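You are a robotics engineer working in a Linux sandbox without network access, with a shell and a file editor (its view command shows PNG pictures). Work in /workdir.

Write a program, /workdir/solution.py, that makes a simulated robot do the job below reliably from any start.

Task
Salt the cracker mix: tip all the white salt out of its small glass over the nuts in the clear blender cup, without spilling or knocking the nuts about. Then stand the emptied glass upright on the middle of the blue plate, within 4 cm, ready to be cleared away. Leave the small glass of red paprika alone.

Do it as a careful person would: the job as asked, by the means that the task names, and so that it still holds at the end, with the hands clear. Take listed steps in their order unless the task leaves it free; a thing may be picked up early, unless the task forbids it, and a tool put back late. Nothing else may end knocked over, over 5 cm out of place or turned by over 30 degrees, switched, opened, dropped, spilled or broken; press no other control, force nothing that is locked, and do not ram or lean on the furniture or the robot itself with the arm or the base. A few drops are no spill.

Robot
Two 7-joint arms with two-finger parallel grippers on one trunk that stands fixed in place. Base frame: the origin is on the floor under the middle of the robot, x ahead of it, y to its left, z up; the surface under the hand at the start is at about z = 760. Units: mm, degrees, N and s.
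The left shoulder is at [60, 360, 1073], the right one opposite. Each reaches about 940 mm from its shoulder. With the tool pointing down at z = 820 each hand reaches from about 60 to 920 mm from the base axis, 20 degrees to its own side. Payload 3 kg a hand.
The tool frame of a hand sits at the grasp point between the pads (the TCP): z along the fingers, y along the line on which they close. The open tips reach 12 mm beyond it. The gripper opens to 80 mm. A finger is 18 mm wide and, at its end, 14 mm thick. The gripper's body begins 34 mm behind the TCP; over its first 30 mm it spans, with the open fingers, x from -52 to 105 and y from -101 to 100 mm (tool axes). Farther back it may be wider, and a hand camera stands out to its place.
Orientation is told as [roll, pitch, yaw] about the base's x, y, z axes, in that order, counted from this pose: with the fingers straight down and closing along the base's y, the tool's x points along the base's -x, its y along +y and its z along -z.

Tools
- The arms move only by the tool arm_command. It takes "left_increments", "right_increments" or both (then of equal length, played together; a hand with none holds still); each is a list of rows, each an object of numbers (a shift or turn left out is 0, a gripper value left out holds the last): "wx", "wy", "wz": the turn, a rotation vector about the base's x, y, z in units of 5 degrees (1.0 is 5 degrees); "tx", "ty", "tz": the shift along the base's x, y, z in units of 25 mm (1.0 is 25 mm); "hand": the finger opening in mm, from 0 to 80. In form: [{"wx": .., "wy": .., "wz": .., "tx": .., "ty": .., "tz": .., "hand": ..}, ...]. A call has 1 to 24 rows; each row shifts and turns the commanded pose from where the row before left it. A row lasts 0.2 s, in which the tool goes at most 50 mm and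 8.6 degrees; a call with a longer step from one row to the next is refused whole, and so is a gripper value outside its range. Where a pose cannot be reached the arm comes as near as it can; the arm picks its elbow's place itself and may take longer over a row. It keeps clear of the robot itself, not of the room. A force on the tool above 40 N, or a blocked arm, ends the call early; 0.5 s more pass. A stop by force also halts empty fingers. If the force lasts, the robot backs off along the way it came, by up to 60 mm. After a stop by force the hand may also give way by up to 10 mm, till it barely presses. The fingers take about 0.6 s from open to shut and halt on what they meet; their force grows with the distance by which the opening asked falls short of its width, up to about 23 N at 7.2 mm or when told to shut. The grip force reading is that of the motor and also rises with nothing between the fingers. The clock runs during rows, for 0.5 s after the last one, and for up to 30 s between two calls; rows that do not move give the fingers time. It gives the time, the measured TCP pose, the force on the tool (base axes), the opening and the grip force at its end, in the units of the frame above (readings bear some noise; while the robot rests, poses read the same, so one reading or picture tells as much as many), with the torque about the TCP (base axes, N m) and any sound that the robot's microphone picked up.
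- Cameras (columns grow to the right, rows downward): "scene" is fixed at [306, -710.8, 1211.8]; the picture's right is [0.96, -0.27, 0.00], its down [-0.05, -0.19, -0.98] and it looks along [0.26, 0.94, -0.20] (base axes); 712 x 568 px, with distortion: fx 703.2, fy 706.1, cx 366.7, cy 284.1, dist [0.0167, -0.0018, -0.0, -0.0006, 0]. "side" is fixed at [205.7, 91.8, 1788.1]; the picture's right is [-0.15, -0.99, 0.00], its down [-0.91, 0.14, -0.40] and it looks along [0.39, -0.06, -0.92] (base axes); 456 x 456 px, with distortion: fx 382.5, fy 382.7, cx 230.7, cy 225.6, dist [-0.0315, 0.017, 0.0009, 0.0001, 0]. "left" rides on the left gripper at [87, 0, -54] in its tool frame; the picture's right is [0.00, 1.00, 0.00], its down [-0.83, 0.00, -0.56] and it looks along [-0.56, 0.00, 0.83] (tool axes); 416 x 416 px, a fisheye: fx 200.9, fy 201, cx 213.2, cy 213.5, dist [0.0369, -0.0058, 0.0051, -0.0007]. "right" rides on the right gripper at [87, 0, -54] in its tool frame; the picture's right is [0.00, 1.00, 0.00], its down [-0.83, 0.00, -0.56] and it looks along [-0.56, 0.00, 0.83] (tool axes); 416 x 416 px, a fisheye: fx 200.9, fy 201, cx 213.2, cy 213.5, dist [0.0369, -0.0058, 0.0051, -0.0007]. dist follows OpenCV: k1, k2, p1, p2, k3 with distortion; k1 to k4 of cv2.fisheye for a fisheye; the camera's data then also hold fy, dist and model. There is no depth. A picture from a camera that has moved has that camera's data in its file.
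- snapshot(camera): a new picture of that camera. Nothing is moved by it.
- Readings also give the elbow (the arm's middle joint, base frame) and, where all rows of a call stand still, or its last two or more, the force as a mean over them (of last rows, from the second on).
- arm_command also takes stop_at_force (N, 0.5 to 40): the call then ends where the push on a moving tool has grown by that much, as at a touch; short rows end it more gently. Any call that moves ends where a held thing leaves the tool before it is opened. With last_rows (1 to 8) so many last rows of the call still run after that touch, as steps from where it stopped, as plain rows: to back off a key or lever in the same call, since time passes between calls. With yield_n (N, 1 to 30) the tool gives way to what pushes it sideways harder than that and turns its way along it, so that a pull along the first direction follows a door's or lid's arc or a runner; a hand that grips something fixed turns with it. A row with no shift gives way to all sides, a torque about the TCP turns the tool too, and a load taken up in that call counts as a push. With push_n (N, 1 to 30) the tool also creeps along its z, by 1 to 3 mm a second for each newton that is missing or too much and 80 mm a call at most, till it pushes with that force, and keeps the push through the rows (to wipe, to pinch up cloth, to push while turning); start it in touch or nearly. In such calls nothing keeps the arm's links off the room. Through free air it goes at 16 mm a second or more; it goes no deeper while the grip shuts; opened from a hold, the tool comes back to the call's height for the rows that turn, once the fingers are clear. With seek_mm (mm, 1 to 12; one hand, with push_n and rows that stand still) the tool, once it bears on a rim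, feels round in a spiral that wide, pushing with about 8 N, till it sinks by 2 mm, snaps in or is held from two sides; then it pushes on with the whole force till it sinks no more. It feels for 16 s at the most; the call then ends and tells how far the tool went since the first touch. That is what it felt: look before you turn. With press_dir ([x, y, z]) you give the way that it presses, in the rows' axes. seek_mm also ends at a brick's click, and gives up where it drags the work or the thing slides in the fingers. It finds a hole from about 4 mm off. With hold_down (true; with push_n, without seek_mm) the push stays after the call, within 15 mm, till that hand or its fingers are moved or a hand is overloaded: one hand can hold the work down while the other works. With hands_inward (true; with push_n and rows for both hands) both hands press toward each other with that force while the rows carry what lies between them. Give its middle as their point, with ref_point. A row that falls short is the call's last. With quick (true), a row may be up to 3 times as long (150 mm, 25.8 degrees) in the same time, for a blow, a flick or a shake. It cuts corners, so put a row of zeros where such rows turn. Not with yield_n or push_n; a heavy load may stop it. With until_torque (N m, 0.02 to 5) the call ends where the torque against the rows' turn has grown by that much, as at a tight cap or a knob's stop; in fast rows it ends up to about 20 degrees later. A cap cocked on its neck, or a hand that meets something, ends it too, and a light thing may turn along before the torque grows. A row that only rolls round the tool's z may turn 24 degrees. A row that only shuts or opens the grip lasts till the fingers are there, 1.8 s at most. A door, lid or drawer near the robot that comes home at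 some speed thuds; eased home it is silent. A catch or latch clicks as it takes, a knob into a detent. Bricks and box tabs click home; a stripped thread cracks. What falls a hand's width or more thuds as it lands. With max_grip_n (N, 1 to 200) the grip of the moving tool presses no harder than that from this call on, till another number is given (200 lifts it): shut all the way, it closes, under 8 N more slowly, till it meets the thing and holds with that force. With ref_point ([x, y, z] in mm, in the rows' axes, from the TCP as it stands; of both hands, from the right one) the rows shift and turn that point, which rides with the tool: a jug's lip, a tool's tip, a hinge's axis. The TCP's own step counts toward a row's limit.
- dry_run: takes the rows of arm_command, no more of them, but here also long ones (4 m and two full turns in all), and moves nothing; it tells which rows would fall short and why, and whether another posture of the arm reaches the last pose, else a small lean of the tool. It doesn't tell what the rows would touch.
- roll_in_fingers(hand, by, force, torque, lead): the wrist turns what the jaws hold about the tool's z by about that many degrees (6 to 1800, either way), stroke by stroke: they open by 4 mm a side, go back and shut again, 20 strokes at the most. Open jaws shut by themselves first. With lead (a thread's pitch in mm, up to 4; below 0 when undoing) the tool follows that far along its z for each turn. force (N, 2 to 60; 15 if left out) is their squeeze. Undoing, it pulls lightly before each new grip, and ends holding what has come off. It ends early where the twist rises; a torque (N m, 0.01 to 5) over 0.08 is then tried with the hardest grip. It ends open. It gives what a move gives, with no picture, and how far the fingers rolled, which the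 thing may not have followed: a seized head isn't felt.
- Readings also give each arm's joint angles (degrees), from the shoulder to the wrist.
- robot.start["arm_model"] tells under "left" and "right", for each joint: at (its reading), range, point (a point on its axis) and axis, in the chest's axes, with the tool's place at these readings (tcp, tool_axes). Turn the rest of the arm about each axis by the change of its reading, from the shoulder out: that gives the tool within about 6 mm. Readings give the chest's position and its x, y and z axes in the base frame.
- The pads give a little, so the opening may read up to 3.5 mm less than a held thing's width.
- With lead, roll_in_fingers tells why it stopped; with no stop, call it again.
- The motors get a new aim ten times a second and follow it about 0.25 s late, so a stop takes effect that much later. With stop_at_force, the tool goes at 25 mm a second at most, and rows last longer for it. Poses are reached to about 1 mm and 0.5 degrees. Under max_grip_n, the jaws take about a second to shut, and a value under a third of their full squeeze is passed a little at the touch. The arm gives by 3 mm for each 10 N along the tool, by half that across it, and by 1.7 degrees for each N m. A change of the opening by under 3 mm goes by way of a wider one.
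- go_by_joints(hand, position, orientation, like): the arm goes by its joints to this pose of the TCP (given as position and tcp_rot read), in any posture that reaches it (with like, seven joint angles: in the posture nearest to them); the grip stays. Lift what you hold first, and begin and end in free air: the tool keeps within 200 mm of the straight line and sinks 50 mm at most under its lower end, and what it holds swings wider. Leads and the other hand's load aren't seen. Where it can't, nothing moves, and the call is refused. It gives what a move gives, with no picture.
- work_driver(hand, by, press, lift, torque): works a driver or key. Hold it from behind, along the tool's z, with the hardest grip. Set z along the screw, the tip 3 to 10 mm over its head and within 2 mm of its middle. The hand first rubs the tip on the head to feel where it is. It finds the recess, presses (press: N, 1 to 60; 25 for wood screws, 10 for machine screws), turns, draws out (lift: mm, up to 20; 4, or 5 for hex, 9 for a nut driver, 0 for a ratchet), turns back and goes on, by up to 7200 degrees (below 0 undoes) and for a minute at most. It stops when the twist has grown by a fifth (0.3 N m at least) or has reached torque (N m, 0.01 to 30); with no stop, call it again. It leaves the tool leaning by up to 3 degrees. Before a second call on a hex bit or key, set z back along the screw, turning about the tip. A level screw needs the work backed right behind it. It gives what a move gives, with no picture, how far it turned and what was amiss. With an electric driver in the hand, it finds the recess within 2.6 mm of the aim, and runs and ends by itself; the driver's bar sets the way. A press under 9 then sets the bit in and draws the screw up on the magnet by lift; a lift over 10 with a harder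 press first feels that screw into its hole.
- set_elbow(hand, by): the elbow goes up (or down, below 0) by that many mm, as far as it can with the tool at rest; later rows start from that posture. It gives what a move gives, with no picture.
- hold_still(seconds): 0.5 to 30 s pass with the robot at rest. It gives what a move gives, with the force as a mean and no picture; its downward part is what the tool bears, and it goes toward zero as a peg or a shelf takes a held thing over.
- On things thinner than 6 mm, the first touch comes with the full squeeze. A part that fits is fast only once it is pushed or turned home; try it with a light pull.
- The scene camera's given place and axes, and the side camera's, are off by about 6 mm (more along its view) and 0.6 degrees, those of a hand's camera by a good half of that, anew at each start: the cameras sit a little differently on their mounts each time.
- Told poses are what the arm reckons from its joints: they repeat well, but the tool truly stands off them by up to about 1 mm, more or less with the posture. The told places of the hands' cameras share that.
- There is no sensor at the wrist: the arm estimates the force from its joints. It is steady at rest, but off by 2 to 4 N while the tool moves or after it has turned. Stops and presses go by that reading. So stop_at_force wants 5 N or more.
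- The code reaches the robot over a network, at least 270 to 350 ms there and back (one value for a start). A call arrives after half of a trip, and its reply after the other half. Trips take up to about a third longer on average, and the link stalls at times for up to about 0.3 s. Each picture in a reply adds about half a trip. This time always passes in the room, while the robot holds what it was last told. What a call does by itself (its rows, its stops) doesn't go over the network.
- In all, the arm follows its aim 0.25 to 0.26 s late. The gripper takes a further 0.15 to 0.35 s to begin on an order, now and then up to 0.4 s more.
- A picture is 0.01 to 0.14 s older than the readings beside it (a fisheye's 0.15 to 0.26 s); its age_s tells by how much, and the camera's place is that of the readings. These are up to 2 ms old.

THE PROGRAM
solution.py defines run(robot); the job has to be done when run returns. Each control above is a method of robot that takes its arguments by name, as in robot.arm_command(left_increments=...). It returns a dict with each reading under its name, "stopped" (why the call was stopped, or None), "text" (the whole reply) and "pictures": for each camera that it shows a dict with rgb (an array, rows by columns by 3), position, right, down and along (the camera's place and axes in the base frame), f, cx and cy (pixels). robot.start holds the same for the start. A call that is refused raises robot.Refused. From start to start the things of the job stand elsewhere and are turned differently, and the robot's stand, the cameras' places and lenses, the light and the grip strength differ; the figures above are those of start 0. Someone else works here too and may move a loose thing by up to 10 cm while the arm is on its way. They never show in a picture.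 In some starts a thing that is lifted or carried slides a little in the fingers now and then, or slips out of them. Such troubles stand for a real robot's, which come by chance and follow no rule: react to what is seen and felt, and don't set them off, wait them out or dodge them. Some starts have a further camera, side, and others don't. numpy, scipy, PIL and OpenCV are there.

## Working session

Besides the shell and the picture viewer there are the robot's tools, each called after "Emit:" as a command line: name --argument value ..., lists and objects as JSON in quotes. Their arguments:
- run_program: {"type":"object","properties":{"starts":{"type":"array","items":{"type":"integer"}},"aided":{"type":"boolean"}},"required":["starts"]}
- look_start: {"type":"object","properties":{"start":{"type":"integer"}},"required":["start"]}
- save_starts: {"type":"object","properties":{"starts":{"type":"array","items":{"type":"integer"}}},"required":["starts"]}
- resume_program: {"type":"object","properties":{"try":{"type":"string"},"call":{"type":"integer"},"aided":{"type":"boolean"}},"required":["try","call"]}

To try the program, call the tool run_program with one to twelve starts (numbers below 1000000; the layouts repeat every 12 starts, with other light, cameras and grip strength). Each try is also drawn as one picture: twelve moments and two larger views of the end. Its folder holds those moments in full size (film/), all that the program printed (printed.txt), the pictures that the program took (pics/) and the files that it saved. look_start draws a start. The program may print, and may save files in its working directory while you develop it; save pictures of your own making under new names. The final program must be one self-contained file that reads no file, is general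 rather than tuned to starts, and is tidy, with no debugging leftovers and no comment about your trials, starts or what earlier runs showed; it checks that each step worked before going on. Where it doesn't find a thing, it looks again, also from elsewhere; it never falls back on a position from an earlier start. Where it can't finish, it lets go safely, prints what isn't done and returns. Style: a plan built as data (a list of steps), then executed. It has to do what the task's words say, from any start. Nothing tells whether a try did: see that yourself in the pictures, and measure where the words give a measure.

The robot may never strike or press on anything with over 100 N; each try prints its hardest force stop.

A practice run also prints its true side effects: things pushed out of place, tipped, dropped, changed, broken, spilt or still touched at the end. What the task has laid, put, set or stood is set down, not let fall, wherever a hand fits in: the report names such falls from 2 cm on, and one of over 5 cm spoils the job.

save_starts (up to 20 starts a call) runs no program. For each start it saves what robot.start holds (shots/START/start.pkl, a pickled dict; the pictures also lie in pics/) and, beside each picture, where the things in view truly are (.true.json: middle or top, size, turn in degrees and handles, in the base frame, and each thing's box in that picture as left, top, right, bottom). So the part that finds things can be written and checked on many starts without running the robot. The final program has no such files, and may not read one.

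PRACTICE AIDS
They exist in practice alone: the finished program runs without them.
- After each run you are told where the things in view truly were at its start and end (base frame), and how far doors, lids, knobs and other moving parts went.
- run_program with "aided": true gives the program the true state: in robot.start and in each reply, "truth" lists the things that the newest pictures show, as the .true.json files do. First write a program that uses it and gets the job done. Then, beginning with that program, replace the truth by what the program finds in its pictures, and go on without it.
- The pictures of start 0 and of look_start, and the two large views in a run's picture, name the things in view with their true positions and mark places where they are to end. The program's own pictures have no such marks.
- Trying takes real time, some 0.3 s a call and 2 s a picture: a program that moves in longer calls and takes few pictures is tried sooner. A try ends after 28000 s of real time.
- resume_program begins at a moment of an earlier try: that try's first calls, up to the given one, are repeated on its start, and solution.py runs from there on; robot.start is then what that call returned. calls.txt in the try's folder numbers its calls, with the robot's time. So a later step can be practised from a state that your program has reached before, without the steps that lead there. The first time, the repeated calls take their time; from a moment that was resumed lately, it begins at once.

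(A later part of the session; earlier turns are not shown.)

Emit:
run_program --starts '[72,73,74,75,76,77,78,79,80,81,82,83]'

```text
start 72: the program ran to its end; ended at 120 s after 53 calls; force stops 0; side effects: none; picture: runs/007_start72/film.png
truly, at the start (base frame, mm): salt glass middle [731.0, 79.0, 816.0], turned -10.0 degrees; blender cup middle [748.0, -49.0, 838.0], turned -90.0 degrees; side plate top [448.0, 185.0, 766.0], turned 20.0 degrees; macadamia nut middle [720.0, -71.0, 861.0], turned 117.0 degrees; macadamia nut middle [754.0, -86.0, 871.0], turned 177.0 degrees; macadamia nut middle [738.0, -82.0, 862.0], turned 95.0 degrees; macadamia nut middle [718.0, -47.0, 867.0], turned 6.0 degrees; macadamia nut middle [732.0, -61.0, 859.0], turned 166.0 degrees; macadamia nut middle [731.0, -76.0, 846.0], turned -126.0 degrees; macadamia nut middle [774.0, -81.0, 870.0], turned 39.0 degrees; macadamia nut middle [752.0, -66.0, 862.0], turned 25.0 degrees; macadamia nut middle [724.0, -31.0, 865.0], turned 160.0 degrees; macadamia nut middle [763.0, -83.0, 855.0], turned 1.0 degrees; macadamia nut middle [741.0, -44.0, 860.0], turned 30.0 degrees; macadamia nut middle [772.0, -60.0, 868.0], turned -2.0 degrees; macadamia nut middle [771.0, -43.0, 868.0], turned -2.0 degrees
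truly, at the end (base frame, mm): salt glass middle [451.0, 187.0, 794.0], turned -11.0 degrees; blender cup middle [748.0, -49.0, 838.0], turned -90.0 degrees; side plate top [448.0, 185.0, 766.0], turned 20.0 degrees; side plate middle [448.0, 185.0, 770.0], turned 20.0 degrees; blender beater middle [660.0, 370.0, 788.0], turned to -0.0 degrees (shut 0.0, open 360.0); black blender lid middle [660.0, 370.0, 783.0], turned -70.0 degrees; macadamia nut middle [724.0, -30.0, 865.0], turned 161.0 degrees; macadamia nut middle [736.0, -18.0, 860.0], turned 24.0 degrees; macadamia nut middle [720.0, -71.0, 860.0], turned 117.0 degrees; macadamia nut middle [754.0, -86.0, 871.0], turned 179.0 degrees; macadamia nut middle [738.0, -82.0, 862.0], turned 99.0 degrees; macadamia nut middle [718.0, -47.0, 866.0], turned 6.0 degrees; macadamia nut middle [732.0, -62.0, 859.0], turned 165.0 degrees; macadamia nut middle [742.0, -28.0, 853.0], turned 10.0 degrees; macadamia nut middle [753.0, -14.0, 864.0], turned 174.0 degrees; macadamia nut middle [731.0, -76.0, 846.0], turned -126.0 degrees
truly, parts that move: blender beater turns from 0 (shut) to 360 (open) degrees: -0 at the start, -0 to -0 on the way, -0 at the end
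Setback at 'find the blender cup and the salt glass': the salt glass was not found
Setback at 'lift the glass': the glass has slid down in the fingers
Done: the salt is on the nuts, and its glass stands on the middle of the plate.

start 73: the program ran to its end; ended at 64 s after 31 calls; force stops 0; side effects: none; picture: runs/007_start73/film.png
truly, at the start (base frame, mm): salt glass middle [746.0, 39.0, 816.0], turned 167.0 degrees; blender cup middle [798.0, -49.0, 838.0], turned -90.0 degrees; side plate top [511.0, -88.0, 766.0], turned 5.0 degrees; macadamia nut middle [774.0, -31.0, 865.0], turned 160.0 degrees; macadamia nut middle [768.0, -47.0, 867.0], turned 6.0 degrees; macadamia nut middle [786.0, -18.0, 861.0], turned 24.0 degrees; macadamia nut middle [803.0, -14.0, 864.0], turned 174.0 degrees; macadamia nut middle [792.0, -27.0, 854.0], turned 9.0 degrees; macadamia nut middle [791.0, -44.0, 860.0], turned 30.0 degrees; macadamia nut middle [770.0, -71.0, 861.0], turned 117.0 degrees; macadamia nut middle [808.0, -33.0, 861.0], turned 39.0 degrees; macadamia nut middle [782.0, -61.0, 859.0], turned 166.0 degrees; macadamia nut middle [822.0, -19.0, 861.0], turned -33.0 degrees; macadamia nut middle [810.0, -19.0, 850.0], turned -135.0 degrees; macadamia nut middle [821.0, -43.0, 868.0], turned -2.0 degrees
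truly, at the end (base frame, mm): salt glass middle [517.0, -92.0, 794.0], turned 148.0 degrees; blender cup middle [798.0, -49.0, 838.0], turned -90.0 degrees; side plate top [511.0, -88.0, 766.0], turned 5.0 degrees; side plate middle [511.0, -88.0, 770.0], turned 5.0 degrees; macadamia nut middle [768.0, -47.0, 866.0], turned 6.0 degrees; macadamia nut middle [770.0, -71.0, 860.0], turned 117.0 degrees; macadamia nut middle [774.0, -30.0, 865.0], turned 161.0 degrees; macadamia nut middle [782.0, -62.0, 859.0], turned 165.0 degrees; macadamia nut middle [781.0, -76.0, 846.0], turned -126.0 degrees; macadamia nut middle [788.0, -82.0, 862.0], turned 100.0 degrees; macadamia nut middle [786.0, -18.0, 860.0], turned 24.0 degrees; macadamia nut middle [791.0, -44.0, 860.0], turned 30.0 degrees; teaspoon middle [747.0, -154.0, 795.0], turned 36.0 degrees; macadamia nut middle [792.0, -28.0, 853.0], turned 10.0 degrees; macadamia nut middle [804.0, -86.0, 871.0], turned 179.0 degrees; macadamia nut middle [803.0, -67.0, 862.0], turned 30.0 degrees
Done: the salt is on the nuts, and its glass stands on the middle of the plate.

start 74: the program ran to its end; ended at 94 s after 47 calls; force stops 0; side effects: none; picture: runs/007_start74/film.png
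truly, at the start (base frame, mm): salt glass middle [881.0, 53.0, 816.0], turned 34.0 degrees; blender cup middle [798.0, -49.0, 838.0], turned -90.0 degrees; side plate top [477.0, 379.0, 766.0], turned 83.0 degrees; macadamia nut middle [768.0, -47.0, 867.0], turned 6.0 degrees; macadamia nut middle [770.0, -71.0, 861.0], turned 117.0 degrees; macadamia nut middle [774.0, -31.0, 865.0], turned 160.0 degrees; macadamia nut middle [788.0, -81.0, 862.0], turned 95.0 degrees; macadamia nut middle [782.0, -61.0, 859.0], turned 166.0 degrees; macadamia nut middle [804.0, -86.0, 871.0], turned 177.0 degrees; macadamia nut middle [786.0, -17.0, 861.0], turned 24.0 degrees; macadamia nut middle [791.0, -44.0, 860.0], turned 30.0 degrees; macadamia nut middle [802.0, -66.0, 862.0], turned 25.0 degrees; macadamia nut middle [803.0, -14.0, 864.0], turned 174.0 degrees; macadamia nut middle [792.0, -27.0, 854.0], turned 9.0 degrees; macadamia nut middle [824.0, -80.0, 870.0], turned 39.0 degrees; macadamia nut middle [822.0, -60.0, 868.0], turned -2.0 degrees
truly, at the end (base frame, mm): salt glass middle [482.0, 378.0, 794.0], turned 58.0 degrees; blender cup middle [798.0, -49.0, 838.0], turned -90.0 degrees; side plate top [477.0, 379.0, 766.0], turned 83.0 degrees; blender beater middle [710.0, 370.0, 788.0], turned to -0.0 degrees (shut 0.0, open 360.0); black blender lid middle [710.0, 370.0, 783.0], turned -70.0 degrees; side plate middle [477.0, 379.0, 770.0], turned 83.0 degrees; pulse button middle [817.0, 484.0, 804.0], slid to -0.0 (shut 0.0, open 3.0); blender switch middle [809.0, 528.0, 804.0], turned to 0.0 degrees (shut 0.0, open 60.0); wooden spatula middle [670.0, 640.0, 766.0], turned -82.0 degrees; blender drive middle [900.0, 510.0, 867.0], turned to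 0.0 degrees (shut 0.0, open 360.0); blender base middle [900.0, 510.0, 840.0], turned -90.0 degrees; blender base plug middle [700.0, 808.0, 890.0], turned 0.0 degrees; blender base cord middle [775.0, 696.0, 776.0]; safety pin middle [958.0, 510.0, 878.0], slid to -0.0 (shut 0.0, open 11.0); macadamia nut middle [768.0, -47.0, 866.0], turned 6.0 degrees; macadamia nut middle [770.0, -71.0, 860.0], turned 117.0 degrees
truly, parts that move: blender beater turns from 0 (shut) to 360 (open) degrees: -0 at the start, -0 to -0 on the way, -0 at the end; pulse button slides from 0 (shut) to 3 (open) mm: -0 at the start, -0 to -0 on the way, -0 at the end; blender switch turns from 0 (shut) to 60 (open) degrees: 0 at the start, 0 to 0 on the way, 0 at the end; blender drive turns from 0 (shut) to 360 (open) degrees: 0 at the start, 0 to 0 on the way, 0 at the end; safety pin slides from 0 (shut) to 11 (open) mm: -0 at the start, -0 to -0 on the way, -0 at the end
Setback at 'find the blue plate': the blue plate was not found
Done: the salt is on the nuts, and its glass stands on the middle of the plate.

start 75: the program ran to its end; ended at 96 s after 45 calls; force stops 0; side effects: none; picture: runs/007_start75/film.png
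truly, at the start (base frame, mm): salt glass middle [823.0, -56.0, 816.0], turned -26.0 degrees; blender cup middle [798.0, -149.0, 838.0], turned -90.0 degrees; side plate top [443.0, 107.0, 766.0], turned -157.0 degrees
truly, at the end (base frame, mm): salt glass middle [445.0, 105.0, 794.0], turned -22.0 degrees; blender cup middle [798.0, -149.0, 838.0], turned -90.0 degrees; side plate top [443.0, 107.0, 766.0], turned -157.0 degrees; side plate middle [443.0, 107.0, 770.0], turned -157.0 degrees; blender beater middle [710.0, 270.0, 788.0], turned to -0.0 degrees (shut 0.0, open 360.0); black blender lid middle [710.0, 270.0, 783.0], turned -70.0 degrees; macadamia nut middle [774.0, -130.0, 865.0], turned 161.0 degrees; macadamia nut middle [786.0, -118.0, 860.0], turned 24.0 degrees; macadamia nut middle [768.0, -147.0, 866.0], turned 6.0 degrees; macadamia nut middle [769.0, -152.0, 848.0], turned 174.0 degrees; macadamia nut middle [792.0, -128.0, 853.0], turned 10.0 degrees; macadamia nut middle [803.0, -114.0, 864.0], turned 174.0 degrees; macadamia nut middle [791.0, -144.0, 860.0], turned 30.0 degrees; macadamia nut middle [770.0, -171.0, 860.0], turned 117.0 degrees; macadamia nut middle [810.0, -119.0, 850.0], turned -136.0 degrees; macadamia nut middle [782.0, -162.0, 859.0], turned 165.0 degrees
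truly, parts that move: blender beater turns from 0 (shut) to 360 (open) degrees: -0 at the start, -0 to -0 on the way, -0 at the end
Setback at 'hover over the glass': the salt glass has moved
Setback at 'lower the hand beside the glass': the salt glass has moved
Setback at 'lower the hand beside the glass': the salt glass has moved
Done: the salt is on the nuts, and its glass stands on the middle of the plate.

start 76: the program ran to its end; ended at 100 s after 45 calls; force stops 0; side effects: none; picture: runs/007_start76/film.png
truly, at the start (base frame, mm): salt glass middle [878.0, -9.0, 816.0], turned -146.0 degrees; blender cup middle [848.0, -99.0, 838.0], turned -90.0 degrees; side plate top [502.0, -38.0, 766.0], turned 175.0 degrees
truly, at the end (base frame, mm): salt glass middle [504.0, -39.0, 794.0], turned -163.0 degrees; blender cup middle [848.0, -99.0, 838.0], turned -90.0 degrees; side plate top [502.0, -38.0, 766.0], turned 175.0 degrees; side plate middle [502.0, -38.0, 770.0], turned 175.0 degrees; macadamia nut middle [818.0, -97.0, 866.0], turned 6.0 degrees; macadamia nut middle [824.0, -81.0, 865.0], turned 160.0 degrees; macadamia nut middle [820.0, -121.0, 860.0], turned 117.0 degrees; macadamia nut middle [836.0, -68.0, 861.0], turned 24.0 degrees; macadamia nut middle [832.0, -112.0, 859.0], turned 166.0 degrees; macadamia nut middle [842.0, -77.0, 853.0], turned 9.0 degrees; macadamia nut middle [841.0, -94.0, 860.0], turned 29.0 degrees; macadamia nut middle [838.0, -132.0, 862.0], turned 95.0 degrees; macadamia nut middle [853.0, -64.0, 864.0], turned 174.0 degrees; macadamia nut middle [858.0, -83.0, 860.0], turned 38.0 degrees; macadamia nut middle [853.0, -116.0, 862.0], turned 26.0 degrees; macadamia nut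 middle [859.0, -97.0, 857.0], turned 50.0 degrees
truly, parts that move: blender beater turns from 0 (shut) to 360 (open) degrees: -0 at the start, -0 to -0 on the way, -0 at the end
Setback at 'lift the glass': the glass has slid down in the fingers
Done: the salt is on the nuts, and its glass stands on the middle of the plate.

start 77: the program ran to its end; ended at 66 s after 31 calls; force stops 0; side effects: none; picture: runs/007_start77/film.png
truly, at the start (base frame, mm): salt glass middle [734.0, 40.0, 816.0], turned 102.0 degrees; blender cup middle [798.0, -99.0, 838.0], turned -90.0 degrees; side plate top [454.0, 132.0, 766.0], turned -21.0 degrees; macadamia nut middle [804.0, -136.0, 871.0], turned 177.0 degrees; macadamia nut middle [770.0, -121.0, 861.0], turned 117.0 degrees; macadamia nut middle [768.0, -97.0, 867.0], turned 6.0 degrees; macadamia nut middle [788.0, -131.0, 862.0], turned 95.0 degrees; macadamia nut middle [782.0, -111.0, 859.0], turned 166.0 degrees; macadamia nut middle [774.0, -81.0, 865.0], turned 160.0 degrees; macadamia nut middle [824.0, -130.0, 870.0], turned 39.0 degrees; macadamia nut middle [802.0, -116.0, 862.0], turned 25.0 degrees; macadamia nut middle [791.0, -94.0, 860.0], turned 30.0 degrees; macadamia nut middle [822.0, -110.0, 868.0], turned -2.0 degrees; macadamia nut middle [813.0, -133.0, 855.0], turned 1.0 degrees; macadamia nut middle [821.0, -93.0, 868.0], turned -2.0 degrees; macadamia nut middle [786.0, -67.0, 861.0], turned 24.0 degrees
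truly, at the end (base frame, mm): salt glass middle [455.0, 129.0, 794.0], turned 92.0 degrees; blender cup middle [798.0, -99.0, 838.0], turned -90.0 degrees; side plate top [454.0, 132.0, 766.0], turned -21.0 degrees; side plate middle [454.0, 132.0, 770.0], turned -21.0 degrees; blender beater middle [710.0, 320.0, 788.0], turned to -0.0 degrees (shut 0.0, open 360.0); black blender lid middle [710.0, 320.0, 783.0], turned -70.0 degrees; macadamia nut middle [804.0, -136.0, 871.0], turned 179.0 degrees; macadamia nut middle [770.0, -121.0, 860.0], turned 117.0 degrees; macadamia nut middle [768.0, -97.0, 866.0], turned 6.0 degrees; macadamia nut middle [788.0, -132.0, 862.0], turned 99.0 degrees; macadamia nut middle [782.0, -112.0, 859.0], turned 165.0 degrees; macadamia nut middle [774.0, -80.0, 865.0], turned 161.0 degrees; macadamia nut middle [823.0, -130.0, 870.0], turned 41.0 degrees; macadamia nut middle [786.0, -67.0, 861.0], turned 24.0 degrees; macadamia nut middle [803.0, -117.0, 862.0], turned 30.0 degrees; macadamia nut middle [791.0, -94.0, 860.0], turned 30.0 degrees
truly, parts that move: blender beater turns from 0 (shut) to 360 (open) degrees: -0 at the start, -0 to -0 on the way, -0 at the end
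Setback at 'carry the glass to the cup': the blender cup has moved
Done: the salt is on the nuts, and its glass stands on the middle of the plate.

start 78: the program ran to its end; ended at 114 s after 49 calls; force stops 0; side effects: none; picture: runs/007_start78/film.png
truly, at the start (base frame, mm): salt glass middle [891.0, 40.0, 816.0], turned 109.0 degrees; blender cup middle [848.0, -99.0, 838.0], turned -90.0 degrees; side plate top [545.0, -51.0, 766.0], turned 111.0 degrees; side plate middle [545.0, -51.0, 770.0], turned 111.0 degrees
truly, at the end (base frame, mm): salt glass middle [545.0, -54.0, 794.0], turned 78.0 degrees; blender cup middle [848.0, -99.0, 838.0], turned -90.0 degrees; side plate top [545.0, -51.0, 766.0], turned 111.0 degrees; side plate middle [545.0, -51.0, 770.0], turned 111.0 degrees; macadamia nut middle [818.0, -97.0, 866.0], turned 6.0 degrees; macadamia nut middle [824.0, -80.0, 865.0], turned 161.0 degrees; macadamia nut middle [820.0, -121.0, 860.0], turned 117.0 degrees; macadamia nut middle [836.0, -68.0, 860.0], turned 24.0 degrees; macadamia nut middle [832.0, -112.0, 859.0], turned 165.0 degrees; macadamia nut middle [842.0, -78.0, 853.0], turned 10.0 degrees; macadamia nut middle [841.0, -94.0, 860.0], turned 30.0 degrees; macadamia nut middle [838.0, -132.0, 862.0], turned 99.0 degrees; macadamia nut middle [853.0, -64.0, 864.0], turned 174.0 degrees; macadamia nut middle [858.0, -83.0, 860.0], turned 38.0 degrees; macadamia nut middle [853.0, -117.0, 862.0], turned 31.0 degrees; macadamia nut middle [860.0, -69.0, 850.0], turned -136.0 degrees
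truly, parts that move: blender beater turns from 0 (shut) to 360 (open) degrees: -0 at the start, -0 to -0 on the way, -0 at the end; pulse button slides from 0 (shut) to 3 (open) mm: -0 at the start, -0 to -0 on the way, -0 at the end
Setback at 'tilt the glass over the cup': the glass has slid down in the fingers
Done: the salt is on the nuts, and its glass stands on the middle of the plate.

start 79: the program ran to its end; ended at 72 s after 33 calls; force stops 0; side effects: none; picture: runs/007_start79/film.png
truly, at the start (base frame, mm): salt glass middle [723.0, -22.0, 816.0], turned -51.0 degrees; blender cup middle [798.0, -149.0, 838.0], turned -90.0 degrees; side plate top [520.0, -109.0, 766.0], turned 91.0 degrees; blender beater middle [710.0, 270.0, 788.0], turned to -0.0 degrees (shut 0.0, open 360.0); black blender lid middle [710.0, 270.0, 783.0], turned -70.0 degrees; macadamia nut middle [768.0, -147.0, 867.0], turned 6.0 degrees; macadamia nut middle [770.0, -171.0, 861.0], turned 117.0 degrees; pulse button middle [817.0, 383.0, 804.0], slid to -0.0 (shut 0.0, open 3.0)
truly, at the end (base frame, mm): salt glass middle [520.0, -115.0, 794.0], turned -71.0 degrees; blender cup middle [798.0, -149.0, 838.0], turned -90.0 degrees; side plate top [520.0, -109.0, 766.0], turned 91.0 degrees; side plate middle [520.0, -109.0, 770.0], turned 91.0 degrees; macadamia nut middle [768.0, -147.0, 866.0], turned 7.0 degrees; macadamia nut middle [774.0, -130.0, 865.0], turned 162.0 degrees; macadamia nut middle [770.0, -171.0, 860.0], turned 117.0 degrees; macadamia nut middle [786.0, -118.0, 860.0], turned 24.0 degrees; macadamia nut middle [782.0, -162.0, 859.0], turned 165.0 degrees; macadamia nut middle [791.0, -144.0, 860.0], turned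 29.0 degrees; macadamia nut middle [792.0, -128.0, 853.0], turned 10.0 degrees; macadamia nut middle [788.0, -182.0, 862.0], turned 99.0 degrees; macadamia nut middle [803.0, -114.0, 864.0], turned 174.0 degrees; macadamia nut middle [808.0, -133.0, 860.0], turned 38.0 degrees; macadamia nut middle [803.0, -167.0, 862.0], turned 30.0 degrees; macadamia nut middle [810.0, -119.0, 850.0], turned -136.0 degrees
truly, parts that move: blender beater turns from 0 (shut) to 360 (open) degrees: -0 at the start, -0 to -0 on the way, -0 at the end; pulse button slides from 0 (shut) to 3 (open) mm: -0 at the start, -0 to -0 on the way, -0 at the end
Setback at 'carry the glass over the plate': the blue plate has moved
Done: the salt is on the nuts, and its glass stands on the middle of the plate.

start 80: the program ran to its end; ended at 82 s after 41 calls; force stops 0; side effects: none; picture: runs/007_start80/film.png
truly, at the start (base frame, mm): salt glass middle [796.0, -5.0, 816.0], turned 54.0 degrees; blender cup middle [798.0, -99.0, 838.0], turned -90.0 degrees; side plate top [512.0, 59.0, 766.0], turned -23.0 degrees; macadamia nut middle [804.0, -136.0, 871.0], turned 177.0 degrees
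truly, at the end (base frame, mm): salt glass middle [515.0, 59.0, 794.0], turned 34.0 degrees; blender cup middle [798.0, -99.0, 838.0], turned -90.0 degrees; side plate top [512.0, 59.0, 766.0], turned -23.0 degrees; side plate middle [512.0, 59.0, 770.0], turned -23.0 degrees; macadamia nut middle [774.0, -80.0, 865.0], turned 160.0 degrees; macadamia nut middle [768.0, -97.0, 866.0], turned 6.0 degrees; macadamia nut middle [786.0, -67.0, 861.0], turned 24.0 degrees; macadamia nut middle [792.0, -77.0, 854.0], turned 9.0 degrees; macadamia nut middle [803.0, -64.0, 864.0], turned 174.0 degrees; macadamia nut middle [770.0, -121.0, 860.0], turned 117.0 degrees; macadamia nut middle [791.0, -94.0, 860.0], turned 30.0 degrees; macadamia nut middle [782.0, -111.0, 859.0], turned 166.0 degrees; macadamia nut middle [808.0, -82.0, 860.0], turned 38.0 degrees; blender beater middle [710.0, 320.0, 788.0], turned to -0.0 degrees (shut 0.0, open 360.0); black blender lid middle [710.0, 320.0, 783.0], turned -70.0 degrees; macadamia nut middle [822.0, -69.0, 861.0], turned -33.0 degrees
truly, parts that move: blender beater turns from 0 (shut) to 360 (open) degrees: -0 at the start, -0 to -0 on the way, -0 at the end
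Setback at 'carry the glass to the cup': the blender cup is not where it was
Setback at 'carry the glass to the cup': the blender cup has moved
Done: the salt is on the nuts, and its glass stands on the middle of the plate.

start 81: the program ran to its end; ended at 95 s after 44 calls; force stops 0; side effects: none; picture: runs/007_start81/film.png
truly, at the start (base frame, mm): salt glass middle [851.0, 32.0, 816.0], turned 52.0 degrees; blender cup middle [798.0, -99.0, 838.0], turned -90.0 degrees; side plate top [452.0, 58.0, 766.0], turned -107.0 degrees
truly, at the end (base frame, mm): salt glass middle [455.0, 57.0, 794.0], turned 28.0 degrees; blender cup middle [798.0, -99.0, 838.0], turned -90.0 degrees; side plate top [452.0, 58.0, 766.0], turned -107.0 degrees; side plate middle [452.0, 58.0, 770.0], turned -107.0 degrees; macadamia nut middle [774.0, -80.0, 865.0], turned 161.0 degrees; macadamia nut middle [768.0, -97.0, 866.0], turned 6.0 degrees; macadamia nut middle [786.0, -68.0, 860.0], turned 24.0 degrees; macadamia nut middle [770.0, -121.0, 860.0], turned 117.0 degrees; macadamia nut middle [792.0, -78.0, 853.0], turned 10.0 degrees; macadamia nut middle [803.0, -64.0, 864.0], turned 174.0 degrees; blender beater middle [710.0, 320.0, 788.0], turned to -0.0 degrees (shut 0.0, open 360.0); macadamia nut middle [791.0, -94.0, 860.0], turned 30.0 degrees; black blender lid middle [710.0, 320.0, 783.0], turned -70.0 degrees; macadamia nut middle [782.0, -112.0, 859.0], turned 165.0 degrees; macadamia nut middle [810.0, -69.0, 850.0], turned -136.0 degrees; macadamia nut middle [808.0, -83.0, 860.0], turned 39.0 degrees
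truly, parts that move: blender beater turns from 0 (shut) to 360 (open) degrees: -0 at the start, -0 to -0 on the way, -0 at the end; pulse button slides from 0 (shut) to 3 (open) mm: -0 at the start, -0 to -0 on the way, -0 at the end; blender drive turns from 0 (shut) to 360 (open) degrees: 0 at the start, 0 to 0 on the way, 0 at the end
Setback at 'lift the glass': the glass is not in the fingers
Done: the salt is on the nuts, and its glass stands on the middle of the plate.

start 82: the program ran to its end; ended at 123 s after 60 calls; force stops 0; side effects: none; picture: runs/007_start82/film.png
truly, at the start (base frame, mm): salt glass middle [730.0, -2.0, 816.0], turned 128.0 degrees; blender cup middle [798.0, -149.0, 838.0], turned -90.0 degrees; side plate top [480.0, 180.0, 766.0], turned -95.0 degrees; macadamia nut middle [768.0, -147.0, 867.0], turned 6.0 degrees; macadamia nut middle [770.0, -171.0, 861.0], turned 117.0 degrees; macadamia nut middle [788.0, -181.0, 862.0], turned 95.0 degrees; macadamia nut middle [804.0, -186.0, 871.0], turned 177.0 degrees; macadamia nut middle [774.0, -131.0, 865.0], turned 160.0 degrees; macadamia nut middle [782.0, -161.0, 859.0], turned 166.0 degrees; macadamia nut middle [781.0, -176.0, 846.0], turned -126.0 degrees; macadamia nut middle [802.0, -166.0, 862.0], turned 25.0 degrees; macadamia nut middle [791.0, -144.0, 860.0], turned 30.0 degrees; macadamia nut middle [824.0, -180.0, 870.0], turned 39.0 degrees; macadamia nut middle [786.0, -117.0, 861.0], turned 24.0 degrees; macadamia nut middle [813.0, -183.0, 855.0], turned 1.0 degrees; macadamia nut middle [822.0, -160.0, 868.0], turned -2.0 degrees
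truly, at the end (base frame, mm): salt glass middle [481.0, 180.0, 794.0], turned 117.0 degrees; blender cup middle [798.0, -149.0, 838.0], turned -90.0 degrees; side plate top [480.0, 180.0, 766.0], turned -95.0 degrees; side plate middle [480.0, 180.0, 770.0], turned -95.0 degrees; blender beater middle [710.0, 270.0, 788.0], turned to -0.0 degrees (shut 0.0, open 360.0); black blender lid middle [710.0, 270.0, 783.0], turned -70.0 degrees; pulse button middle [817.0, 384.0, 804.0], slid to -0.0 (shut 0.0, open 3.0); macadamia nut middle [768.0, -147.0, 866.0], turned 6.0 degrees; macadamia nut middle [770.0, -171.0, 860.0], turned 117.0 degrees; macadamia nut middle [788.0, -182.0, 862.0], turned 99.0 degrees; macadamia nut middle [804.0, -186.0, 871.0], turned 179.0 degrees; macadamia nut middle [774.0, -130.0, 865.0], turned 161.0 degrees; wooden spatula middle [670.0, 540.0, 766.0], turned -82.0 degrees; macadamia nut middle [782.0, -162.0, 859.0], turned 165.0 degrees; blender switch middle [809.0, 428.0, 804.0], turned to 0.0 degrees (shut 0.0, open 60.0); macadamia nut middle [781.0, -176.0, 846.0], turned -126.0 degrees
truly, parts that move: blender beater turns from 0 (shut) to 360 (open) degrees: -0 at the start, -0 to -0 on the way, -0 at the end; pulse button slides from 0 (shut) to 3 (open) mm: -0 at the start, -0 to -0 on the way, -0 at the end; blender switch turns from 0 (shut) to 60 (open) degrees: 0 at the start, 0 to 0 on the way, 0 at the end; blender drive turns from 0 (shut) to 360 (open) degrees: 0 at the start, 0 to 0 on the way, 0 at the end
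Setback at 'look at the glass on the plate': the glass is not on the middle of the plate
Setback at 'put the fingers round the glass': the salt glass has moved
Done: the salt is on the nuts, and its glass stands on the middle of the plate.

start 83: the program ran to its end; ended at 86 s after 38 calls; force stops 0; side effects: none; picture: runs/007_start83/film.png
truly, at the start (base frame, mm): salt glass middle [792.0, -58.0, 816.0], turned 155.0 degrees; blender cup middle [798.0, -149.0, 838.0], turned -90.0 degrees; side plate top [525.0, -162.0, 766.0], turned -3.0 degrees
truly, at the end (base frame, mm): salt glass middle [528.0, -171.0, 794.0], turned 132.0 degrees; blender cup middle [798.0, -149.0, 838.0], turned -90.0 degrees; side plate top [525.0, -162.0, 766.0], turned -4.0 degrees; side plate middle [525.0, -162.0, 770.0], turned -4.0 degrees; macadamia nut middle [768.0, -147.0, 866.0], turned 6.0 degrees; macadamia nut middle [770.0, -171.0, 860.0], turned 117.0 degrees; macadamia nut middle [774.0, -130.0, 865.0], turned 160.0 degrees; macadamia nut middle [782.0, -161.0, 859.0], turned 166.0 degrees; macadamia nut middle [788.0, -181.0, 862.0], turned 95.0 degrees; macadamia nut middle [786.0, -117.0, 861.0], turned 24.0 degrees; macadamia nut middle [791.0, -144.0, 860.0], turned 30.0 degrees; macadamia nut middle [792.0, -127.0, 854.0], turned 9.0 degrees; teaspoon middle [747.0, -253.0, 795.0], turned 36.0 degrees; macadamia nut middle [803.0, -166.0, 862.0], turned 26.0 degrees; macadamia nut middle [804.0, -186.0, 871.0], turned 177.0 degrees; macadamia nut middle [803.0, -114.0, 864.0], turned 174.0 degrees
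Setback at 'turn the glass upright': pretend salt left
Done: the salt is on the nuts, and its glass stands on the middle of the plate.
```

```bash
cd /workdir; ls; ls runs | tail -30; grep -H NOTE runs/007*/dbg.txt | head -80
```

```text
cam.py
collect.py
data.py
draft.py
draft_v1.py
draft_v2.py
emu.py
faults.py
feat.pkl
kin.py
logm.py
mont.py
off.pkl
off.py
per.py
pics
replay.py
runs
scan1.py
scan2.py
scan3.py
scan4.py
scan5.py
scan6.py
scan7.py
scan8.py
shelf.py
shots
slide.py
solution.py
start0
summ.py
t1.py
t10.py
t11.py
t12.py
t13.py
t14.py
t15.py
t16.py
t17.py
t18.py
t19.py
t2.py
t20.py
t3.py
t4.py
t5.py
t6.py
t7.py
t8.py
t9.py
tr.py
v
vw.pkl
wrap.py
zoom.py
005_start38
005_start39
005_start40
005_start41
005_start42
005_start43
005_start44
005_start45
005_start46
005_start47
006_start48
006_start50
006_start51
006_start52
006_start54
006_start58
006_start64
006_start66
007_start72
007_start73
007_start74
007_start75
007_start76
007_start77
007_start78
007_start79
007_start80
007_start81
007_start82
007_start83
```

```bash
cd /workdir; wc draft.py; sed -n 1,420p draft.py
```

```text
  791  3800 34569 draft.py
"""Tip the salt over the nuts in the blender cup, then stand its glass on the blue plate.

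The left arm does the job, guided by its own hand camera. Units are mm, degrees and N.
"""
from dataclasses import dataclass
from functools import lru_cache, partial
from itertools import count
from typing import Callable

import cv2
import numpy as np
from scipy import ndimage
from scipy.spatial.transform import Rotation

# ---------------------------------------------------------------------------------------------
# Sizes and settings
# ---------------------------------------------------------------------------------------------

UP = np.array([0.0, 0.0, 1.0])
TABLE, BOARD, PLATE_WELL = 760.0, 788.0, 766.0  # heights of the surfaces that things stand on


@dataclass(frozen=True)
class Thing:
    """A round thing, recognised by its rim. Its place is the middle of that rim."""
    name: str
    radius: float
    height: float
    supports: tuple  # what it may stand on
    channel: str  # the image in which the rim stands out
    thin: bool  # the rim shows as a thin line rather than as a step
    blur: float
    contrast: float
    least_fit: float


GLASS = Thing("salt glass", 20.0, 56.0, (BOARD, TABLE, PLATE_WELL), "grey", False, 1.0, 0.3, 0.42)
CUP = Thing("blender cup", 47.5, 100.0, (BOARD, TABLE), "grey", True, 1.2, 0.15, 0.33)
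PLATE = Thing("blue plate", 99.0, 20.0, (TABLE,), "blue", False, 2.5, 0.3, 0.35)
GLASS_FOOT_RADIUS, SALT_DEPTH = 15.5, 43.0
GLASS_TAPER = 0.22  # change of the grip's width for each mm that the glass slides along its axis
CUP_OUTER_RADIUS, CUP_TAPER, NUT_DEPTH = 53.0, 0.12, 16.0
PLATE_TOLERANCE = 30.0

SHOULDER = np.array([60.0, 360.0, 1073.0])
ARM_SPAN, WRIST_LENGTH, WRIST_OFFSET = 719.0, 207.0, 88.0
TOOL_AT_ZERO = np.diag([-1.0, 1.0, -1.0])
REACH_RESERVE = 9.0  # a fully stretched arm loses hold of its elbow's place
SIDE_GRIP_POSTURE = [25, 25, -5, 105, 75, 25, 85]  # elbow up, off the wall and its shelf

GRIP_PITCH = 24.0  # of the fingers, below the level
GRIP_BELOW_RIM, GRIP_SHORT_OF_AXIS = 14.0, 1.0
OPENING = 58.0
HELD_WIDTHS = (20.0, 46.0)
CARRY_HEIGHT, LOOKOUT_HEIGHT = 965.0, 1040.0
TOUCH_FORCE, BUMP_FORCE = 6.0, 15.0
MAX_ROUNDS, MAX_REGRIPS, MAX_BLOCKS = 10, 3, 2

# Headings are given as a turn inward from the bearing of the target, seen from the shoulder.
POUR_TURN_IN, PLACE_TURNS_IN = 16.0, (38.0, 28.0, 50.0)

# A search looks from these lookouts: how far beyond and left of the target, turn inward and pitch.
# Near the shoulder they are steep, so that the forearm need not fold back toward the shelf.
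FAR_TABLE, NEAR_TABLE = np.array([800.0, 0.0, BOARD]), np.array([540.0, 100.0, TABLE])
FAR_LOOKOUTS = [(-82, 38, 25, 50), (-120, 120, 45, 42), (-140, -20, 25, 42), (-35, 20, 30, 45)]
NEAR_LOOKOUTS = [(50, 30, 65, 65), (110, 75, 75, 62), (70, -50, 75, 65), (120, 20, 70, 66)]
NEAR_SHOULDER, SEARCH_RADIUS, NEARBY = 660.0, 340.0, 130.0

# The pour rolls the hand about its fingers: pitch, roll, and the lip's height over the cup's rim.
TILT = [(30, 25, 76), (35, 70, 42)]
BRINK = [(35, 90, 32), (35, 105, 28)]
TIP = [(35, 120, 25), (33, 135, 22), (29, 150, 20), (24, 158, 20)]
RETURN = [(29, 150, 24), (35, 120, 30), (35, 90, 36), (35, 70, 46), (30, 25, 80)]
LIP_SHORT_OF_MIDDLE, LIP_LEEWAY = 8.0, 32.0


class Setback(Exception):
    """A step did not come out as it should."""


def require(condition, complaint):
    if not condition:
        raise Setback(complaint)


# ---------------------------------------------------------------------------------------------
# Geometry
# ---------------------------------------------------------------------------------------------

def grid(*axes):
    return np.stack(np.meshgrid(*axes, indexing="ij"), -1).reshape(-1, len(axes))


def circle(radius, points=24):
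    turn = np.linspace(0, 2 * np.pi, points, endpoint=False)
    return radius * np.c_[np.cos(turn), np.sin(turn), np.zeros(points)]


def disc(radius):
    span = np.linspace(-radius, radius, 25)
    points = grid(span, span, [0.0])
    return points[np.linalg.norm(points, axis=1) <= radius]


def tumbler(top_radius, foot_radius, height):
    """The rim and the foot of an upright vessel, from the middle of its rim."""
    return np.vstack([circle(top_radius), circle(foot_radius) - height * UP])


def box_surface(low, high):
    points = grid(*[np.linspace(a, b, int((b - a) / 6) + 2) for a, b in zip(low, high)])
    return points[((points == low) | (points == high)).any(1)]


def at_height(point, height):
    return np.array([point[0], point[1], height], float)


def direction(heading):
    return np.array([np.cos(np.radians(heading)), np.sin(np.radians(heading)), 0.0])


def bearing(point):
    return np.degrees(np.arctan2(point[1] - SHOULDER[1], point[0] - SHOULDER[0]))


def aim(heading, pitch, roll=0.0):
    """Tool axes with the fingers along a heading, pitched down, the camera on top, then rolled."""
    sin, cos = np.sin(np.radians(pitch)), np.cos(np.radians(pitch))
    x, z = direction(heading) * sin + UP * cos, direction(heading) * cos - UP * sin
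    return np.c_[x, np.cross(z, x), z] @ Rotation.from_euler("z", roll, degrees=True).as_matrix()


def hand_parts(opening):
    """Points on the gripper's body and fingers, part by part, in the tool frame."""
    half = opening / 2
    finger = [box_surface((-9, half, -10), (9, half + 14, 12)),
              box_surface((-10, half + 5, -36), (10, half + 26, -10))]
    return [box_surface((-22, -102, -105), (22, 102, -34)), *finger, *[part * [1, -1, 1] for part in finger]]


HAND = np.vstack([*hand_parts(OPENING),
                  box_surface((-52, -21, -84), (-22, 21, -43)),  # the housing under the body
                  box_surface((76, -14, -82), (110, 14, -46))])  # the camera
HELD_AXES = aim(0, GRIP_PITCH).T  # forward, left and up of a held glass, in the tool frame
HELD_UP = HELD_AXES[:, 2]


def reach_margin(position, axes):
    """How far the arm is from being fully stretched at this pose."""
    offset = position - SHOULDER
    along = offset @ axes[:, 2]
    return ARM_SPAN - np.hypot(along - WRIST_LENGTH, np.sqrt(offset @ offset - along ** 2) - WRIST_OFFSET)


@dataclass(frozen=True)
class Grasp:
    """A way to take the glass from the side."""
    glass: np.ndarray
    heading: float

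    def poses(self, *stations):
        forward = direction(self.heading)
        grip = self.glass - GRIP_BELOW_RIM * UP - GRIP_SHORT_OF_AXIS * forward
        positions = {"hover": grip - 20 * forward + 105 * UP, "low": grip - 35 * forward + 8 * UP, "grip": grip,
                     "free": grip + 12 * UP, "lifted": at_height(grip - 15 * forward, CARRY_HEIGHT - 10)}
        return [(positions[station], aim(self.heading, GRIP_PITCH)) for station in stations]

    def clearance(self, cup):
        """The least gap between the hand and the cup, on the way in and out."""
        path = self.poses("hover", "low", "grip", "free", "lifted")
        positions = np.vstack([np.linspace(a[0], b[0], 7) for a, b in zip(path, path[1:])])
        x, y, above = (positions[:, None] + HAND @ path[0][1].T - cup).T
        outside = np.hypot(x, y) - CUP_OUTER_RADIUS - CUP_TAPER * np.minimum(above, 0)
        return np.hypot(np.maximum(outside, 0), np.maximum(above, 0)).min()


def choose_grasp(glass, cup):
    """The grasp that best keeps the hand off the cup and the arm within its reach."""
    options = []
    for turn_in in range(0, 80, 2):
        grasp = Grasp(glass, bearing(glass) - turn_in)
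        margin, clearance = reach_margin(*grasp.poses("grip")[0]), grasp.clearance(cup)
        if margin >= 3 and clearance >= 4:
            options.append((min(clearance, 22) + 0.5 * min(margin, 12) - 0.05 * abs(turn_in - 35), grasp))
    require(options, "the hand cannot get at the glass without touching the cup")
    return max(options, key=lambda option: option[0])[1]


def lookout_pose(target, number):
    near = np.linalg.norm((target - SHOULDER)[:2]) < NEAR_SHOULDER
    lookouts = NEAR_LOOKOUTS if near else FAR_LOOKOUTS
    beyond, left, turn_in, pitch = lookouts[number % len(lookouts)]
    position = target + beyond * direction(bearing(target)) + left * direction(bearing(target) + 90)
    return at_height(position, LOOKOUT_HEIGHT), bearing(target) - turn_in, pitch


def waiting_pose(cup):
    """The pose that holds the glass upright at the carrying height, short of the cup."""
    heading = bearing(cup) - POUR_TURN_IN
    return at_height(cup - 105 * direction(heading), CARRY_HEIGHT), aim(heading, GRIP_PITCH)


def pouring_pose(cup, rim_in_tool, pitch, roll, lip_height):
    """The pose that holds the glass's lip over the middle of the cup, or as near it as is in easy reach."""
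    axes = aim(bearing(cup) - POUR_TURN_IN, pitch, roll)
    mouth = axes @ HELD_UP
    spread = np.hypot(mouth[0], mouth[1])
    flow = at_height(mouth, 0) / spread
    lip = axes @ rim_in_tool + GLASS.radius * (flow * mouth[2] - UP * spread)
    position = cup + lip_height * UP - LIP_SHORT_OF_MIDDLE * flow - lip
    shortfall = max(REACH_RESERVE - reach_margin(position, axes), 0)
    require(shortfall < LIP_LEEWAY, "the cup is out of reach")
    return position - shortfall * direction(bearing(cup)), axes


def standing_pose(spot, heading, rim_in_tool):
    """The pose that stands the glass on a spot; the hand leans if it would else touch down first."""
    foot = rim_in_tool - GLASS.height * HELD_UP
    foot_edge = foot + circle(GLASS_FOOT_RADIUS) @ HELD_AXES.T
    for lean in range(15):
        axes = aim(heading, GRIP_PITCH + lean)
        lowest = (foot_edge @ axes[2]).min()
        if (HAND @ axes[2]).min() - lowest >= 6:
            break
    return spot - at_height(axes @ foot, lowest), axes


# ---------------------------------------------------------------------------------------------
# Vision
# ---------------------------------------------------------------------------------------------

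MOUNT_ERRORS = grid(*[np.arange(-14.0, 14.5)] * 3)
ARCS = 12


@lru_cache(maxsize=None)
def rim_filters(thing):
    """For each arc of a rim: a filter that responds to it, and one that averages over it."""
    reach = int(thing.radius / thing.blur) + 5
    span = np.arange(-reach, reach + 1) * thing.blur
    around = span[:, None] + 1j * span
    across = (np.abs(around) - thing.radius) / thing.blur
    filters = []
    for turn in np.linspace(0, 2 * np.pi, ARCS, endpoint=False):
        along = np.angle(around * np.exp(-1j * turn)) * ARCS / 3
        mean = np.exp(-0.5 * (along ** 2 + across ** 2))
        mean /= mean.sum()
        response = mean * (1 - across ** 2 if thing.thin else across)
        response -= mean * response.sum()
        filters.append((2 * response / np.abs(response).sum(), mean))
    return reach, filters


class View:
    """A picture of the hand camera, with the tool's pose at which it was taken."""

    def __init__(self, picture, position, axes):
        self.picture, self.position, self.axes = picture, position, axes
        self.origin = np.array(picture["position"], float)
        self.camera_axes = np.array([picture["right"], picture["down"], picture["along"]], float)
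        rgb = picture["rgb"].astype(np.float32) + 8
        rows, columns = np.indices(rgb.shape[:2])
        in_lens = np.hypot(columns - picture["cx"], rows - picture["cy"]) < 1.1 * picture["f"]
        self.images = {"grey": np.log(rgb @ np.float32([0.5, 0.4, 0.1])),
                       "blue": np.log(rgb[..., 2] / rgb[..., 0]),
                       "red": np.log(rgb[..., 0] / rgb[..., 1]),
                       "free": in_lens.astype(np.float32)}

    def from_tool(self, points):
        return self.position + points @ self.axes.T

    def project(self, points):
        x, y, z = np.moveaxis((points - self.origin) @ self.camera_axes.T, -1, 0)
        off_axis = np.hypot(x, y) + 1e-9
        angle = np.arctan2(off_axis, z)
        bend = np.polyval([*self.picture["dist"][3::-1], 1], np.minimum(angle, 1.5) ** 2)
        scale = angle * bend / off_axis
        return np.stack([self.picture["cx"] + self.picture["f"] * x * scale,
                         self.picture["cy"] + self.picture["fy"] * y * scale], -1)

    def read(self, name, pixels):
        table = pixels.reshape(-1, pixels.shape[-2], 2).astype(np.float32)
        return cv2.remap(self.images[name], table, None, cv2.INTER_LINEAR).reshape(pixels.shape[:-1])

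    def sample(self, name, points):
        return self.read(name, self.project(points))

    def unhidden(self, points):
        return points[self.sample("free", points) > 0.5]

    def hide(self, points):
        hull = cv2.convexHull(np.round(self.project(points)).astype(np.int32))
        cv2.fillConvexPoly(self.images["free"], hull, 0)
        cv2.polylines(self.images["free"], [hull], True, 0, 5)

    def mount_scores(self, opening):
        """For each possible error of the camera's mount: how well the dark pads fit their outlines."""
        total = 0
        for side in (1, -1):
            inner, outer = side * (opening / 2 - 0.3), side * (opening / 2 + 9)
            outline = np.array([(8.7, inner, 10.5), (-8.7, inner, 10.5), (-8.7, inner, -7),
                                (-8.7, outer, -7), (8.7, outer, -7), (8.7, outer, 10.5)])
            corners = self.project(self.from_tool(outline - MOUNT_ERRORS[:, None]))
            edges = np.roll(corners, -1, 1) - corners
            outward = edges[..., ::-1] * [1, -1] / np.linalg.norm(edges, axis=-1, keepdims=True)
            spokes = corners - corners.mean(1, keepdims=True)
            outward *= 1.5 * np.sign((spokes * outward).sum(-1, keepdims=True))
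            for share in np.linspace(0.15, 0.85, 6):
                spots = corners + share * edges
                step = self.read("grey", spots + outward) - self.read("grey", spots - outward)
                total = total + np.tanh(step / 0.5).sum(1)
        return total

    def calibrate(self, mount_error):
        """Put the camera where it truly sits, and take the gripper's white body as colourless."""
        self.origin = self.origin + self.axes @ mount_error
        white = self.from_tool(grid([22.0], np.linspace(-15, 15, 9), np.linspace(-48, -42, 3)))
        for name in ("blue", "red"):
            self.images[name] -= np.median(self.sample(name, white))

    def rims(self, thing, middle, radius):
        """The best fits of a thing's rim in the level plane about a middle, as (fit, place)."""
        reach, filters = rim_filters(thing)
        cells = int(radius / thing.blur) + reach
        span = np.arange(-cells, cells + 1) * thing.blur
        points = middle + grid(span, span, [0.0]).reshape(len(span), len(span), 3)
        pixels = self.project(points)
        image, free = self.read(thing.channel, pixels), self.read("free", pixels)
        total = seen = 0
        for response, mean in filters:
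            visible = cv2.filter2D(free, -1, mean) > 0.95
            total = total + visible * np.tanh(np.abs(cv2.filter2D(image, -1, response)) / thing.contrast)
            seen = seen + visible
        inner = (slice(reach, -reach),) * 2
        fits, points = (total / np.maximum(seen, 0.6 * ARCS))[inner], points[inner]
        peaks = (fits == ndimage.maximum_filter(fits, 11)) & (fits > thing.least_fit)
        best = np.argsort(-fits[peaks])[:20]
        return list(zip(fits[peaks][best], points[peaks][best]))

    def find(self, thing, looks_right, middle, radius, reluctance):
        """The place of a rim that fits and whose inside looks right, or None.

        At another height than the middle's, a rim has to fit better by the reluctance.
        """
        heights = [support + thing.height for support in thing.supports]
        expected = min(heights, key=lambda height: abs(height - middle[2]))
        found = [(fit - reluctance * (height != expected), place) for height in heights
                 for fit, place in self.rims(thing, at_height(middle, height), radius) if looks_right(self, place)]
        return max(found, key=lambda one: one[0])[1] if found else None


def glass_bottom(view, rim):
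    """The points on the bottom of an upright glass that the camera sees through its mouth."""
    bottom = rim - SALT_DEPTH * UP + disc(11)
    rays = view.origin - bottom
    in_mouth = np.linalg.norm(bottom + rays * SALT_DEPTH / rays[:, 2:] - rim, axis=1) < GLASS.radius - 2
    return bottom[in_mouth]


def colourless_share(view, points):
    return np.mean((np.abs(view.sample("blue", points)) < 0.16) & (np.abs(view.sample("red", points)) < 0.1))


def holds_salt(view, rim):
    bottom, around = glass_bottom(view, rim), view.unhidden(rim + circle(32))
    return (len(bottom) >= 10 and len(around) >= 4 and colourless_share(view, bottom) > 0.75
            and np.mean(view.sample("blue", around) < -0.25) > 0.7)


def holds_no_spice(view, rim):
    bottom = glass_bottom(view, rim)
    return (len(bottom) >= 10 and colourless_share(view, bottom) < 0.4
            and np.mean(view.sample("red", bottom) > 0.35) < 0.25)


def holds_nuts(view, rim):
    top = view.unhidden(rim - NUT_DEPTH * UP + disc(36))
    if len(top) < 100:
        return False
    grey = view.sample("grey", top)
    lumpiness = np.mean([np.median(np.abs(grey - view.sample("grey", top + shift))) for shift in circle(6, 6)])
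    return lumpiness > 0.15 and -0.42 < np.median(view.sample("blue", top)) < -0.12


def is_blue(view, rim):
    inside = view.unhidden(rim + disc(0.9 * PLATE.radius))
    return len(inside) > 50 and np.mean(view.sample("blue", inside) > 0.25) > 0.7


# ---------------------------------------------------------------------------------------------
# The arm
# ---------------------------------------------------------------------------------------------

class Arm:
    """The left arm with its gripper and camera."""

    def __init__(self, robot):
        self.robot, self.reading = robot, robot.start
        self.mount_scores = self.blocks = 0

    @property
    def position(self):
        return np.array(self.reading["left_position"], float)

    @property
    def axes(self):
        return Rotation.from_euler("xyz", self.reading["left_tcp_rot"], degrees=True).as_matrix() @ TOOL_AT_ZERO

    @property
    def heading(self):
        return np.degrees(np.arctan2(self.axes[1, 2], self.axes[0, 2]))

    @property
    def roll(self):
        return np.degrees(np.arctan2(-self.axes[2, 1], self.axes[2, 0]))

    @property
    def opening(self):
        return self.reading["left_grip_width"]
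```

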